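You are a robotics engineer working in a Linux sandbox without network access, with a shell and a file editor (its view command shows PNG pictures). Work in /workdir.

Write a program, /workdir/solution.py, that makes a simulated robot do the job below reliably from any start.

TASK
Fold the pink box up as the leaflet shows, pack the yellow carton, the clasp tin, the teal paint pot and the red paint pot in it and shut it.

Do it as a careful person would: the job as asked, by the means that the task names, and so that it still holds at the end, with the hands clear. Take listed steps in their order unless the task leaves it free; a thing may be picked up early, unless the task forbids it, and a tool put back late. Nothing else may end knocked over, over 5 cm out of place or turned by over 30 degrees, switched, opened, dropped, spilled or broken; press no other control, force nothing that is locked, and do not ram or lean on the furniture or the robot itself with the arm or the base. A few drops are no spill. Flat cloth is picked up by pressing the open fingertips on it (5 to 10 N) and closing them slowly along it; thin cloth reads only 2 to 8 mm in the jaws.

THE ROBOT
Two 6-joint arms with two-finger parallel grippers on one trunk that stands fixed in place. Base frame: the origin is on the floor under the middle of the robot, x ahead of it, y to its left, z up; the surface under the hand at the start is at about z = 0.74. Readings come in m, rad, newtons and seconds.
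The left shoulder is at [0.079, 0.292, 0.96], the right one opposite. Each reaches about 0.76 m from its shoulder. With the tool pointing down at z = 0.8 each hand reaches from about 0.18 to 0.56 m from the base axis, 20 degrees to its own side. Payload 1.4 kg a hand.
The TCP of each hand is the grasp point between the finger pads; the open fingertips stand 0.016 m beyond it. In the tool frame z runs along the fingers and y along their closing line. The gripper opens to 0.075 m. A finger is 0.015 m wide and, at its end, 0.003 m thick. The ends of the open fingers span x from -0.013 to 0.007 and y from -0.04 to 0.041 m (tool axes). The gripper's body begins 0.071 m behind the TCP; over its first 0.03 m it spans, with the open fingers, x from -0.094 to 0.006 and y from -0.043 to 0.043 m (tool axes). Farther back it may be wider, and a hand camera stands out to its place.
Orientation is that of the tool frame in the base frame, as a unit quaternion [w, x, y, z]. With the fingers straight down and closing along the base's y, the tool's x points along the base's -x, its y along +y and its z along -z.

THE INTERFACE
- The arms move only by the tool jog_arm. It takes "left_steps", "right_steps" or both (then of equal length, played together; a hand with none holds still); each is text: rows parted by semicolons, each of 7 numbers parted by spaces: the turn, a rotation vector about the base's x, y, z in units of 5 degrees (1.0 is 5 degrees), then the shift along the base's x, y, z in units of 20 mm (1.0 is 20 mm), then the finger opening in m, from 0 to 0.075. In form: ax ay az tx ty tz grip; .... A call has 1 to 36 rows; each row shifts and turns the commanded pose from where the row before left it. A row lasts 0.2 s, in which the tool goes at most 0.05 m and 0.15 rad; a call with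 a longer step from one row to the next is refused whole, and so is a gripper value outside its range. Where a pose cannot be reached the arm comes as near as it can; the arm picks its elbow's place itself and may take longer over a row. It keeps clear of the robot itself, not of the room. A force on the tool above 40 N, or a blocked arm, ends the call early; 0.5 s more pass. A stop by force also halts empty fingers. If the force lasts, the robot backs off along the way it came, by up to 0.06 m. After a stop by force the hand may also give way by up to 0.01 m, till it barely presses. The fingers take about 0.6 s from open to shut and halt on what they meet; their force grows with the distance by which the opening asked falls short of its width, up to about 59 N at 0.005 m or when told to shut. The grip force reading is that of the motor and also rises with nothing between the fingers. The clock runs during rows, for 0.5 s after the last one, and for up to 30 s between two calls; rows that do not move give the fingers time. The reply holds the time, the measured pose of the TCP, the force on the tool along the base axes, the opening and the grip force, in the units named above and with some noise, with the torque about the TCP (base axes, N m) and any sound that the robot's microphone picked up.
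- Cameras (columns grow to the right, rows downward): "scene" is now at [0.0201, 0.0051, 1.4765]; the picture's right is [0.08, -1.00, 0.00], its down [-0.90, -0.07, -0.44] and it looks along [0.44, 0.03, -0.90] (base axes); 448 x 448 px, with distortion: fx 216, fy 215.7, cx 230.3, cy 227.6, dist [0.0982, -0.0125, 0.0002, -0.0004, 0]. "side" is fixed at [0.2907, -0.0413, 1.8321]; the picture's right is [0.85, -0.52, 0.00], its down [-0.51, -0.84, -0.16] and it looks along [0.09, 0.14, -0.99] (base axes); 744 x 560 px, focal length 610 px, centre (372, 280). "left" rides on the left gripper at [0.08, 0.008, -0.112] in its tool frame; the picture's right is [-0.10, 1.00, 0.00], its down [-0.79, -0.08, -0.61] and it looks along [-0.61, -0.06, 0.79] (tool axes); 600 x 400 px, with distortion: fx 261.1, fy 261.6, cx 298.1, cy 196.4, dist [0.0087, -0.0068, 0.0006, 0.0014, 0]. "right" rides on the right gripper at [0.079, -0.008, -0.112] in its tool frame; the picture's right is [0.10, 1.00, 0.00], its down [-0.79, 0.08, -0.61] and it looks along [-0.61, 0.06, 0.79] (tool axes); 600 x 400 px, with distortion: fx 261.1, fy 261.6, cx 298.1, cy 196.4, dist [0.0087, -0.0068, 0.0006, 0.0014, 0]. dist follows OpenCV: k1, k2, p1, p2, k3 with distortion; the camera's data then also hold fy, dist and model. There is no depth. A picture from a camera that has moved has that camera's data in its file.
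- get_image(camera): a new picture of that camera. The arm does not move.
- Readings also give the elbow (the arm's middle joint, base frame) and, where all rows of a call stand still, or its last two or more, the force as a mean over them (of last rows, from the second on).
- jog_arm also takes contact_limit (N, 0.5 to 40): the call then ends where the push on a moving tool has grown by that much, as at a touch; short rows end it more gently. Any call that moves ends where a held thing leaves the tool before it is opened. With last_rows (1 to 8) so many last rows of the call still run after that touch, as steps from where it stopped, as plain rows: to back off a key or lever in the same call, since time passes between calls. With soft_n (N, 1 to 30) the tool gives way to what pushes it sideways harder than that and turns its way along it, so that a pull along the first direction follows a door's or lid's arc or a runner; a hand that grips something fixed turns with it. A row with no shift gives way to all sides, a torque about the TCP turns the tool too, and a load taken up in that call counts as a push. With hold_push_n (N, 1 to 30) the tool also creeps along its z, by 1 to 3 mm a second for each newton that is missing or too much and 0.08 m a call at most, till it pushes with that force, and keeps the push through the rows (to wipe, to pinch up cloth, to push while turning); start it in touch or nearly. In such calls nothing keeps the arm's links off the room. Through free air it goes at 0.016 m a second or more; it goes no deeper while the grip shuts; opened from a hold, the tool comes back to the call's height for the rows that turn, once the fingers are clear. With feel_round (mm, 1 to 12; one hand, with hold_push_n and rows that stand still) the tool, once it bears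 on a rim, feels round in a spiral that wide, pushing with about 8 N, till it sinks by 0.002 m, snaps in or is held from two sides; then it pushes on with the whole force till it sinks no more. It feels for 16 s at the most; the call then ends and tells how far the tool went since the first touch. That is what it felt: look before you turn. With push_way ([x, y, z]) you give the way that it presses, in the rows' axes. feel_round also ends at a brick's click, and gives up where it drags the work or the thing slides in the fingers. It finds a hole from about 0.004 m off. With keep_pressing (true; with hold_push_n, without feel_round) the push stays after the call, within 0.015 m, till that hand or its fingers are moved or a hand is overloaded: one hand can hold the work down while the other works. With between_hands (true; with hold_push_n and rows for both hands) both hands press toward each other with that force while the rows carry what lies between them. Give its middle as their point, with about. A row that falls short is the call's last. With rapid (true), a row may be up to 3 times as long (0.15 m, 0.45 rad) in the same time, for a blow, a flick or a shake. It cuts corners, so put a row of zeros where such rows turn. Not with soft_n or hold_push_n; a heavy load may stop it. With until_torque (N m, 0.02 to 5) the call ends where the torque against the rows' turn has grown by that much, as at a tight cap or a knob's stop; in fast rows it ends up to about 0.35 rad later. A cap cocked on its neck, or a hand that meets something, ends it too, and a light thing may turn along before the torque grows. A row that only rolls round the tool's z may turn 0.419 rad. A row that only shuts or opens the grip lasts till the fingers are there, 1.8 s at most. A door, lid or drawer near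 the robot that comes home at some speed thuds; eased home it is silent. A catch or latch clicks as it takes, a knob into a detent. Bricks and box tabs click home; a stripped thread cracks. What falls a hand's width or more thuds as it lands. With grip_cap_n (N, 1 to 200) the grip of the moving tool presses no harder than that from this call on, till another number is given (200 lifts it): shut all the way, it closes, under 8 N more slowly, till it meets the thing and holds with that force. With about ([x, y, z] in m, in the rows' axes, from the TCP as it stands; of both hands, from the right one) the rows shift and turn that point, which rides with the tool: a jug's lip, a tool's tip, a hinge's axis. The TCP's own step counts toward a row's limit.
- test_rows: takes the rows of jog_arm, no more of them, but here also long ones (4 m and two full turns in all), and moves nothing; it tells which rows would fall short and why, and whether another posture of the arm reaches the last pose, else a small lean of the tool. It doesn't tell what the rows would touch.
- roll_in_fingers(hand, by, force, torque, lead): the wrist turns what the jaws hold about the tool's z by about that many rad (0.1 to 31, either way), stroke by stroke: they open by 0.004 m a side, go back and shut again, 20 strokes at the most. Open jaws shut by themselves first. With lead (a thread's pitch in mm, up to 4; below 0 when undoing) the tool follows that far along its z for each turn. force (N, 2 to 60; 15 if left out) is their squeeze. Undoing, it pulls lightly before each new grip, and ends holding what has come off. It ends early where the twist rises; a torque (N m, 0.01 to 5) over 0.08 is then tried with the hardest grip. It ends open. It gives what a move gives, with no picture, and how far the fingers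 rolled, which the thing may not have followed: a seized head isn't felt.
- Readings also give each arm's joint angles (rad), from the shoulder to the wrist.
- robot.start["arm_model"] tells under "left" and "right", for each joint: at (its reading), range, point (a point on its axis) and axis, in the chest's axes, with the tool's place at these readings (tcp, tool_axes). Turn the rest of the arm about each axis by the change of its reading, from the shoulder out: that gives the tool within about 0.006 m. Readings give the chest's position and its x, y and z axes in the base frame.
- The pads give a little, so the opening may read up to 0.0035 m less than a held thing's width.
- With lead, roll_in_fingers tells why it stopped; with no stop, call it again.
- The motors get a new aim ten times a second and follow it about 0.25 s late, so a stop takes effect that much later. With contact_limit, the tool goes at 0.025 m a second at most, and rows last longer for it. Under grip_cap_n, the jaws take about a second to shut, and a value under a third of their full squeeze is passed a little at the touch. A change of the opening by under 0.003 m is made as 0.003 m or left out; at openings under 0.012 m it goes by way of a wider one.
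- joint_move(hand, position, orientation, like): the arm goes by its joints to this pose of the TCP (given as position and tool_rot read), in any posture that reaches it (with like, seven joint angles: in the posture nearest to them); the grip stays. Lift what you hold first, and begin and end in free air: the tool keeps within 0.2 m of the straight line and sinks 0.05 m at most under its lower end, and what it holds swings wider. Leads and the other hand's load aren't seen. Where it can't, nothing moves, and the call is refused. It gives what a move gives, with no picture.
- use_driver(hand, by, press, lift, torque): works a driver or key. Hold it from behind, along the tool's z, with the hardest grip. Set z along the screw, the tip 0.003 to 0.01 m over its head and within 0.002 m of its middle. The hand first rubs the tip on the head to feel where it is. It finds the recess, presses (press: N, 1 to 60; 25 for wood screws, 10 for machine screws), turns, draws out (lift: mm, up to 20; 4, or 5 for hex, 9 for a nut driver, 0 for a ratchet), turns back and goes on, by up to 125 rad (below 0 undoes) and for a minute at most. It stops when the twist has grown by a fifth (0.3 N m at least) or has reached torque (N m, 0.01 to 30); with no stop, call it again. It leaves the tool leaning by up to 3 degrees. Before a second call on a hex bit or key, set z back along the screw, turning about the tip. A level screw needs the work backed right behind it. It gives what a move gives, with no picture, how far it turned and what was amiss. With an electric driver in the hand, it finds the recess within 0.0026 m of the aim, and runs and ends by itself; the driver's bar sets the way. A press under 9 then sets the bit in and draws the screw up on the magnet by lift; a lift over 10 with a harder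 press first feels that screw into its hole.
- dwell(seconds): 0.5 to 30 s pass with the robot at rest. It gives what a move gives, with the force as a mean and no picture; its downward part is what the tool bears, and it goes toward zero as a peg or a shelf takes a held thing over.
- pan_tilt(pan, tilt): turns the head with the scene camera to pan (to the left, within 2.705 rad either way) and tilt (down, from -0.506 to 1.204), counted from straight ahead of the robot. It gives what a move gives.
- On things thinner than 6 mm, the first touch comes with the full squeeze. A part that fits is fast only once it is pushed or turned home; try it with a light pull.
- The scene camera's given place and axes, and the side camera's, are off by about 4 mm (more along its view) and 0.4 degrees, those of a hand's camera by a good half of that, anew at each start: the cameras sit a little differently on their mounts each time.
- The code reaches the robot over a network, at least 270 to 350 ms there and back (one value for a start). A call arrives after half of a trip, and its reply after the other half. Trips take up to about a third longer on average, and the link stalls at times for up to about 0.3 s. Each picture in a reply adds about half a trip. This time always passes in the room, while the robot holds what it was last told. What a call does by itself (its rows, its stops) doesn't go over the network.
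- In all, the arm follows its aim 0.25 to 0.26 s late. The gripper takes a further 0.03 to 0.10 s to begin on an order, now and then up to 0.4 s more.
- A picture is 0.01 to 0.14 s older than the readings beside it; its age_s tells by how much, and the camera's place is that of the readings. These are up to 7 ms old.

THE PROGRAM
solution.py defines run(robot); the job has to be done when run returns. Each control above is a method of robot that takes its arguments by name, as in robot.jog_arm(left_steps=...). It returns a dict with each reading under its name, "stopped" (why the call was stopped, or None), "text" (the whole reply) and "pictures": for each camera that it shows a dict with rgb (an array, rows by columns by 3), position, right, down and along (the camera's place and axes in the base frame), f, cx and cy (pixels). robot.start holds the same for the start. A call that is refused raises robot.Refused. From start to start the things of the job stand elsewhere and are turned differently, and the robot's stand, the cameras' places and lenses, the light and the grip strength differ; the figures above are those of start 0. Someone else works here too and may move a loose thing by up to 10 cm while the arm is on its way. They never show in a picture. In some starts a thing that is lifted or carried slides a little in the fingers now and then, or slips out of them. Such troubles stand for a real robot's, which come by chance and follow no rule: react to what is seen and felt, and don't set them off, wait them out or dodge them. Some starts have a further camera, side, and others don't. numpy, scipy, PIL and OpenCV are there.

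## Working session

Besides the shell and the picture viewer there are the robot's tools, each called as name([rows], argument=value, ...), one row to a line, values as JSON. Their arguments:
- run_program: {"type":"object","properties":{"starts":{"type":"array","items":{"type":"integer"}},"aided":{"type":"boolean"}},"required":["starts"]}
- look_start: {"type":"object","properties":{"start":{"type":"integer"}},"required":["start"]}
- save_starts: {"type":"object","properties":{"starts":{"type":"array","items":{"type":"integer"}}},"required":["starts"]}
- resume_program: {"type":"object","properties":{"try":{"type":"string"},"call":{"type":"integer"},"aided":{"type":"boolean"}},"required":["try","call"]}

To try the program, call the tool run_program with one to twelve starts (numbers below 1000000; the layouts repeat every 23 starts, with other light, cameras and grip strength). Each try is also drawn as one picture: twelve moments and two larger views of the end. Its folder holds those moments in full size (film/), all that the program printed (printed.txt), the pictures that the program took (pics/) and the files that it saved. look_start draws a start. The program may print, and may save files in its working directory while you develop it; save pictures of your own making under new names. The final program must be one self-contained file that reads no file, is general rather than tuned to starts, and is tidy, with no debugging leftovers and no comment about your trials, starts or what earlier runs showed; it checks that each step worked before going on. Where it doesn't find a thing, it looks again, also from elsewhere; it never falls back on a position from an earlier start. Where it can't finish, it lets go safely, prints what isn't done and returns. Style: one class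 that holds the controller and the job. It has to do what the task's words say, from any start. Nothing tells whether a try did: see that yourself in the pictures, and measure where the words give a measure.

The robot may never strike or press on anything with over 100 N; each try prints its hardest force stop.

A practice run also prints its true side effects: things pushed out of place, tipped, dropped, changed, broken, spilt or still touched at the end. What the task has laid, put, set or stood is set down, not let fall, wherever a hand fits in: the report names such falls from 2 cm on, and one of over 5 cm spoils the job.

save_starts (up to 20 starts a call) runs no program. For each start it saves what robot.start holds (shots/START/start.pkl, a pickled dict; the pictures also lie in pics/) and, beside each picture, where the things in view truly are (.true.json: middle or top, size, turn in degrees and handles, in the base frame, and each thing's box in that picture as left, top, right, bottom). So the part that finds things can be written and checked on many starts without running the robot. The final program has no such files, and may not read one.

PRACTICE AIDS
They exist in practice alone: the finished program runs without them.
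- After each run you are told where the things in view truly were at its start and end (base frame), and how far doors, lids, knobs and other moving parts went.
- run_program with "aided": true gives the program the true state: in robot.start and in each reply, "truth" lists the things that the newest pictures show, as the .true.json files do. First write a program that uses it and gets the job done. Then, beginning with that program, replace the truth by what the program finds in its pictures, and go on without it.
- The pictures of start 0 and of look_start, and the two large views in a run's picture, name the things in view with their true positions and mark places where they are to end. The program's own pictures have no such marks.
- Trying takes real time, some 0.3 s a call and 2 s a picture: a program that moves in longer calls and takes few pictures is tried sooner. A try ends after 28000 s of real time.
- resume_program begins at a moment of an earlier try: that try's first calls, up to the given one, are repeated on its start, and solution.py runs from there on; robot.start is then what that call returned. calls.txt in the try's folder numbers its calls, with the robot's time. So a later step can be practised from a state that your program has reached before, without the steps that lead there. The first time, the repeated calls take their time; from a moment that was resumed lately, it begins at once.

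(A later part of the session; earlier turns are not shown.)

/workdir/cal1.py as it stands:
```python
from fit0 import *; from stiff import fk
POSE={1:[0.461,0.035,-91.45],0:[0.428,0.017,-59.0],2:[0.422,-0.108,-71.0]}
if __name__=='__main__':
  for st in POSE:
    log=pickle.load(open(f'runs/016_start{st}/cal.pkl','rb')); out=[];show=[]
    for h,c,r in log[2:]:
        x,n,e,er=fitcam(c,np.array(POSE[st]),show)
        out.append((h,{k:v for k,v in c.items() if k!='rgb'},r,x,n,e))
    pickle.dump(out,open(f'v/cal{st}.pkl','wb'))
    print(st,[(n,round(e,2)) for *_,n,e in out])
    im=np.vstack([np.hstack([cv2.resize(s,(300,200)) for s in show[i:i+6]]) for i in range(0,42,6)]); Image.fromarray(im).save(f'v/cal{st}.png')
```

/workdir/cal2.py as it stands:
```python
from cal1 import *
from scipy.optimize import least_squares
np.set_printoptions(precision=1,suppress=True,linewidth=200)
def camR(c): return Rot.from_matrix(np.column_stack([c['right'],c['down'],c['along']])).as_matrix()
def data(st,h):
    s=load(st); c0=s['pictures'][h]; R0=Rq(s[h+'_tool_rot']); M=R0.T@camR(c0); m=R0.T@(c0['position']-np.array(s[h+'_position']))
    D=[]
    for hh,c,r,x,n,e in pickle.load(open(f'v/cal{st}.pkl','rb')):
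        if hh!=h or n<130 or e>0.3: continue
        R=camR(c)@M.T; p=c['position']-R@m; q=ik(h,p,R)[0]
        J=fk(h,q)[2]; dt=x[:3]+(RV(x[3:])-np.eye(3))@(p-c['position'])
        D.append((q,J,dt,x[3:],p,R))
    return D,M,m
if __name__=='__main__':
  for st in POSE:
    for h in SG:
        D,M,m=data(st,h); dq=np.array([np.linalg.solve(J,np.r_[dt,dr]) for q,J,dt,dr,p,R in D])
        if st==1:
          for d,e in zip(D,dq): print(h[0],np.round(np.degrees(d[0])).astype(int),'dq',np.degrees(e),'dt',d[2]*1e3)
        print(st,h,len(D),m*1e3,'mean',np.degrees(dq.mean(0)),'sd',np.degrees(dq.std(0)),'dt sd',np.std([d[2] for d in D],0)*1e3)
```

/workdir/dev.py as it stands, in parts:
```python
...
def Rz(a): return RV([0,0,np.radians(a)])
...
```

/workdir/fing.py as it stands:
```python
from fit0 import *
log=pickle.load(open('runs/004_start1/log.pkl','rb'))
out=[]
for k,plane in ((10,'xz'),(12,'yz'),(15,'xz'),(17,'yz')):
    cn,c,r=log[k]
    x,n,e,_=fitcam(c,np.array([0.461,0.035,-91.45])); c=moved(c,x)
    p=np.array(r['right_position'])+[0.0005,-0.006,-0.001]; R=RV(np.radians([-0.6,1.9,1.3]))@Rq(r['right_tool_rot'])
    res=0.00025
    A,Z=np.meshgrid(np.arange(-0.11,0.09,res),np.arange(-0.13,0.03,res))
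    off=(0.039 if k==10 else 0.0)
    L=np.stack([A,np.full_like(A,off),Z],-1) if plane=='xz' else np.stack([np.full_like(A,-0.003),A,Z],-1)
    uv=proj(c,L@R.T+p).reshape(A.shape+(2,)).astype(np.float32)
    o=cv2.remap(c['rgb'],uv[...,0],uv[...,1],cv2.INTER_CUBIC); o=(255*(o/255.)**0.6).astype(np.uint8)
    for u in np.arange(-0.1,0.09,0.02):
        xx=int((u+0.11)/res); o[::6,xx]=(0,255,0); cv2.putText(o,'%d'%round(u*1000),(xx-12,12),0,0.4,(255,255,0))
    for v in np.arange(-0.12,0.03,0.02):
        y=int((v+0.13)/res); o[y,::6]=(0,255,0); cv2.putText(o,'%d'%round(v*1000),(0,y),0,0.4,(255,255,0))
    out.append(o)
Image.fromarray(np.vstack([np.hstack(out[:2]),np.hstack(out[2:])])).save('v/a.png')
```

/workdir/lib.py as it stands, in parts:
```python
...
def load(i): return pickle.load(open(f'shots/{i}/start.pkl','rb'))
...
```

View /workdir/v/m.png

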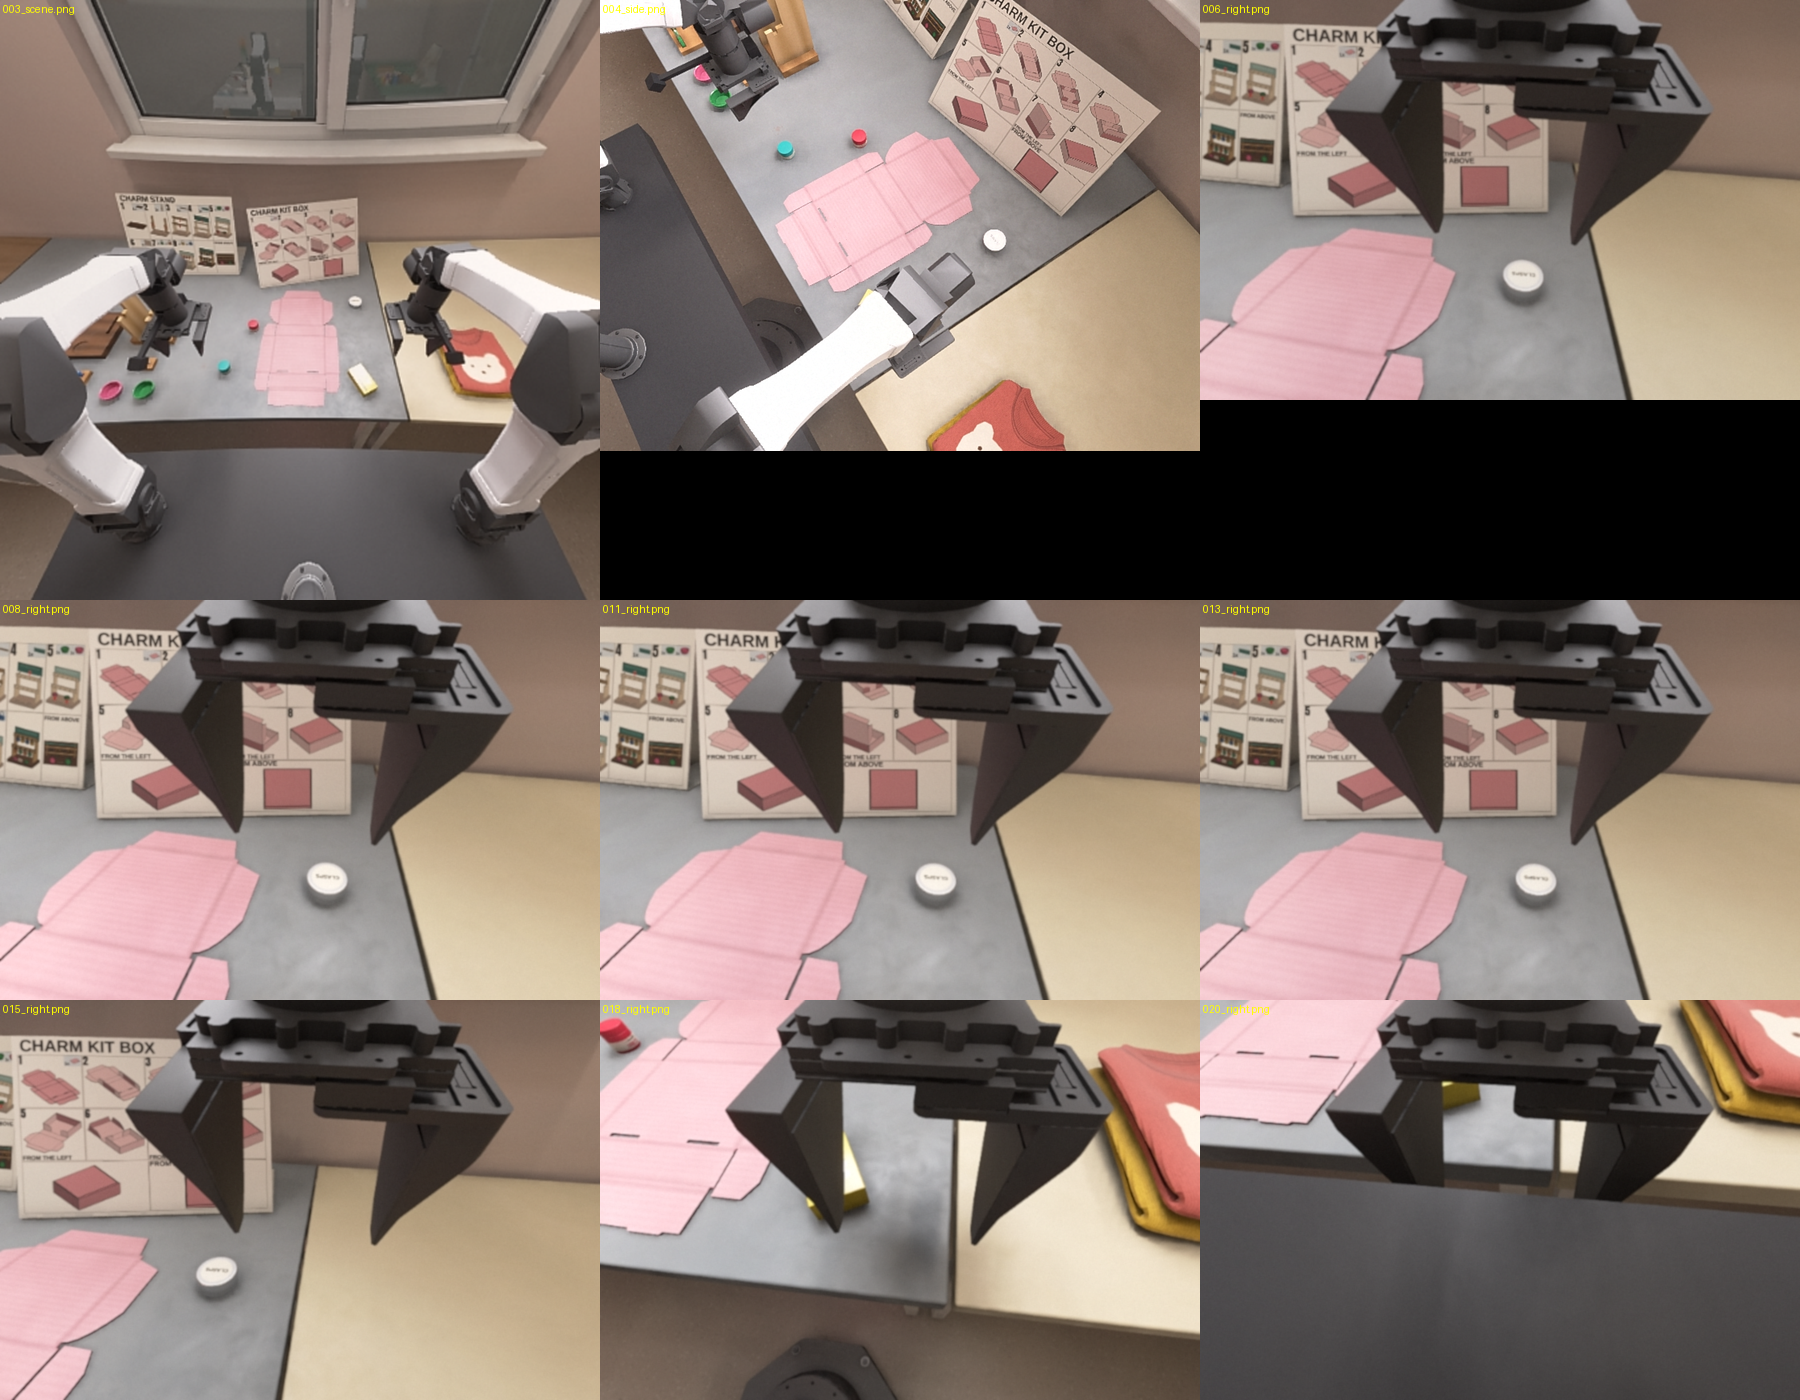

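```bash
cd /workdir && mkdir -p old && mv cal1.py cal2.py cal3.py cal4.py fing.py geo.py kin.py tab.py avg.npy old/ 2>/dev/null; python3 - <<'E'
import pickle,numpy as np
s=pickle.load(open('shots/1/start.pkl','rb'))
print(s.keys()); c=s['pictures']['left']; print({k:(v if k!='rgb' else v.shape) for k,v in c.items()}); print(s['text'][:1500])
import json,glob
# hinge pivots in the box frame, averaged over the layouts
from dev import *
from collections import defaultdict
P=defaultdict(list); Z=defaultdict(list)
for i in range(23):
    T={}
    for f in glob.glob(f'shots/{i}/pics/*.true.json'):
        for t in json.load(open(f))['things']: T[t['name']]=t
    if 'pink box' not in T: continue
    b=T['pink box']; Z['z'].append(b['centre'][2])
    for k,t in T.items():
        if 'pivot' in t and k.startswith('pink'): P[k].append(Rz(b['yaw']).T@(np.array(t['pivot'])-b['centre'])*1e3)
for k,v in P.items(): print(k,len(v),np.mean(v,0).round(1))
print(set(Z['z']))
E
grep -h ">>" runs/*/printed.txt | sort | uniq -c | sort -rn | head -8 | cut -c1-400
```

```text
dict_keys(['stopped', 'text', 't', 'left_position', 'left_tool_rot', 'left_contact_force', 'left_ft_torque', 'left_gripper_width', 'left_gripper_force', 'left_joint angles', 'left_elbow', 'right_position', 'right_tool_rot', 'right_contact_force', 'right_ft_torque', 'right_gripper_width', 'right_gripper_force', 'right_joint angles', 'right_elbow', 'chest position', 'chest axes', 'head pan, tilt', 'pictures', 'arm_model'])
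{'position': array([0.2031, 0.1855, 1.1355]), 'right': array([ 0.1018,  0.9948, -0.0042]), 'down': array([ 0.7866, -0.0779,  0.6124]), 'along': array([ 0.609 , -0.0657, -0.7905]), 'f': 261.1, 'cx': 298.1, 'cy': 196.4, 'fy': 261.6, 'dist': array([ 0.0087, -0.0068,  0.0006,  0.0014,  0.    ]), 'model': 'radial', 'age_s': 0.013, 'rgb': (400, 600, 3)}
t: 0.0
left_position: [0.2826, 0.1774, 1.0236]
left_tool_rot: [-0.001, 0.002, 1.0, -0.003]
left_contact_force: [0.5, 0.6, -0.7]
left_ft_torque: [0.0, 0.01, 0.0]
left_gripper_width: 0.075
left_gripper_force: 0.0
left_joint angles: [0.429, 0.093, 0.0, 1.555, 1.492, 1.566, 0.424]
left_elbow: [0.1, 0.2821, 1.2233]
right_position: [0.2696, -0.4463, 0.9752]
right_tool_rot: [-0.001, 0.003, 1.0, -0.003]
right_contact_force: [0.7, -0.2, 0.4]
right_ft_torque: [0.02, -0.02, 0.02]
right_gripper_width: 0.075
right_gripper_force: 0.1
right_joint angles: [-0.52, 0.077, 0.0, 1.766, 1.297, 1.578, -0.515]
right_elbow: [0.095, -0.32, 1.2232]
chest position: [-0.0, -0.0001, 0.9601]
chest axes: [[1.0, -0.0004, 0.0], [0.0004, 1.0, 0.0], [0.0, 0.0, 1.0]]
head pan, tilt: [-0.002, 0.871]
pink box left side 20 [-86.4  -0.    0. ]
pink box inner wall 19 [  -0.1 -123.4    0. ]
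pink box wall top 19 [  -0.2 -116.6    0. ]
pink box front wall 18 [ -0.1 -71.7   0. ]
pink box right front ear 20 [109.6 -68.3   0. ]
pink box left back ear 17 [-109.5   68.4    0.1]
pink box left front ear 19 [-109.8  -68.1    0. ]
pink box right side 16 [86.4 -0.2  0. ]
pink box back wall 16 [ 0.  71.4  0. ]
pink box left lid wing 8 [-81.9 183.3   0.1]
pink box right back ear 12 [109.7  67.9   0. ]
pink box lid flap 2 [ -1.8 250.1   0. ]
pink box lid 2 [ -0.7 117.    0.5]
pink box right lid wing 5 [ 81.6 183.2   0.2]
{0.741}
      6    >> ['stops so far: 1, the hardest at 40 N']
      1    >> ['stops so far: 1, the hardest at 40 N', 'stopped in row 12 (right hand): the force on the tool passed its limit at 40 N (the readings are from after the stop); the commanded pose is now the measured one']
      1    >> ['right hand out of reach, approached as far as the arm can: row 2 (row 2: joint 4 at its end (1 is at the shoulder); short by 0.028 m and 0.0 rad)']
      1    >> ['right hand out of reach, approached as far as the arm can: row 2 (row 2: joint 4 at its end (1 is at the shoulder); short by 0.027 m and 0.0 rad)']
      1    >> ['left hand out of reach, approached as far as the arm can: row 6 (row 6: joint 6 at its end (1 is at the shoulder); short by 0.011 m and 0.052 rad)']
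      1    >> ['left hand out of reach, approached as far as the arm can: row 20 (row 20: joint 6 at its end (1 is at the shoulder); short by 0.003 m and 0.052 rad)']
      1    >> ['left hand out of reach, approached as far as the arm can: row 1 (row 1: joint 6 at its end (1 is at the shoulder); short by 0.03 m and 0.035 rad)']
      1    >> ["left hand out of reach, approached as far as the arm can: row 8 (row 8: the arm would meet the robot's body; short by 0.029 m and 0.122 rad)"]
```

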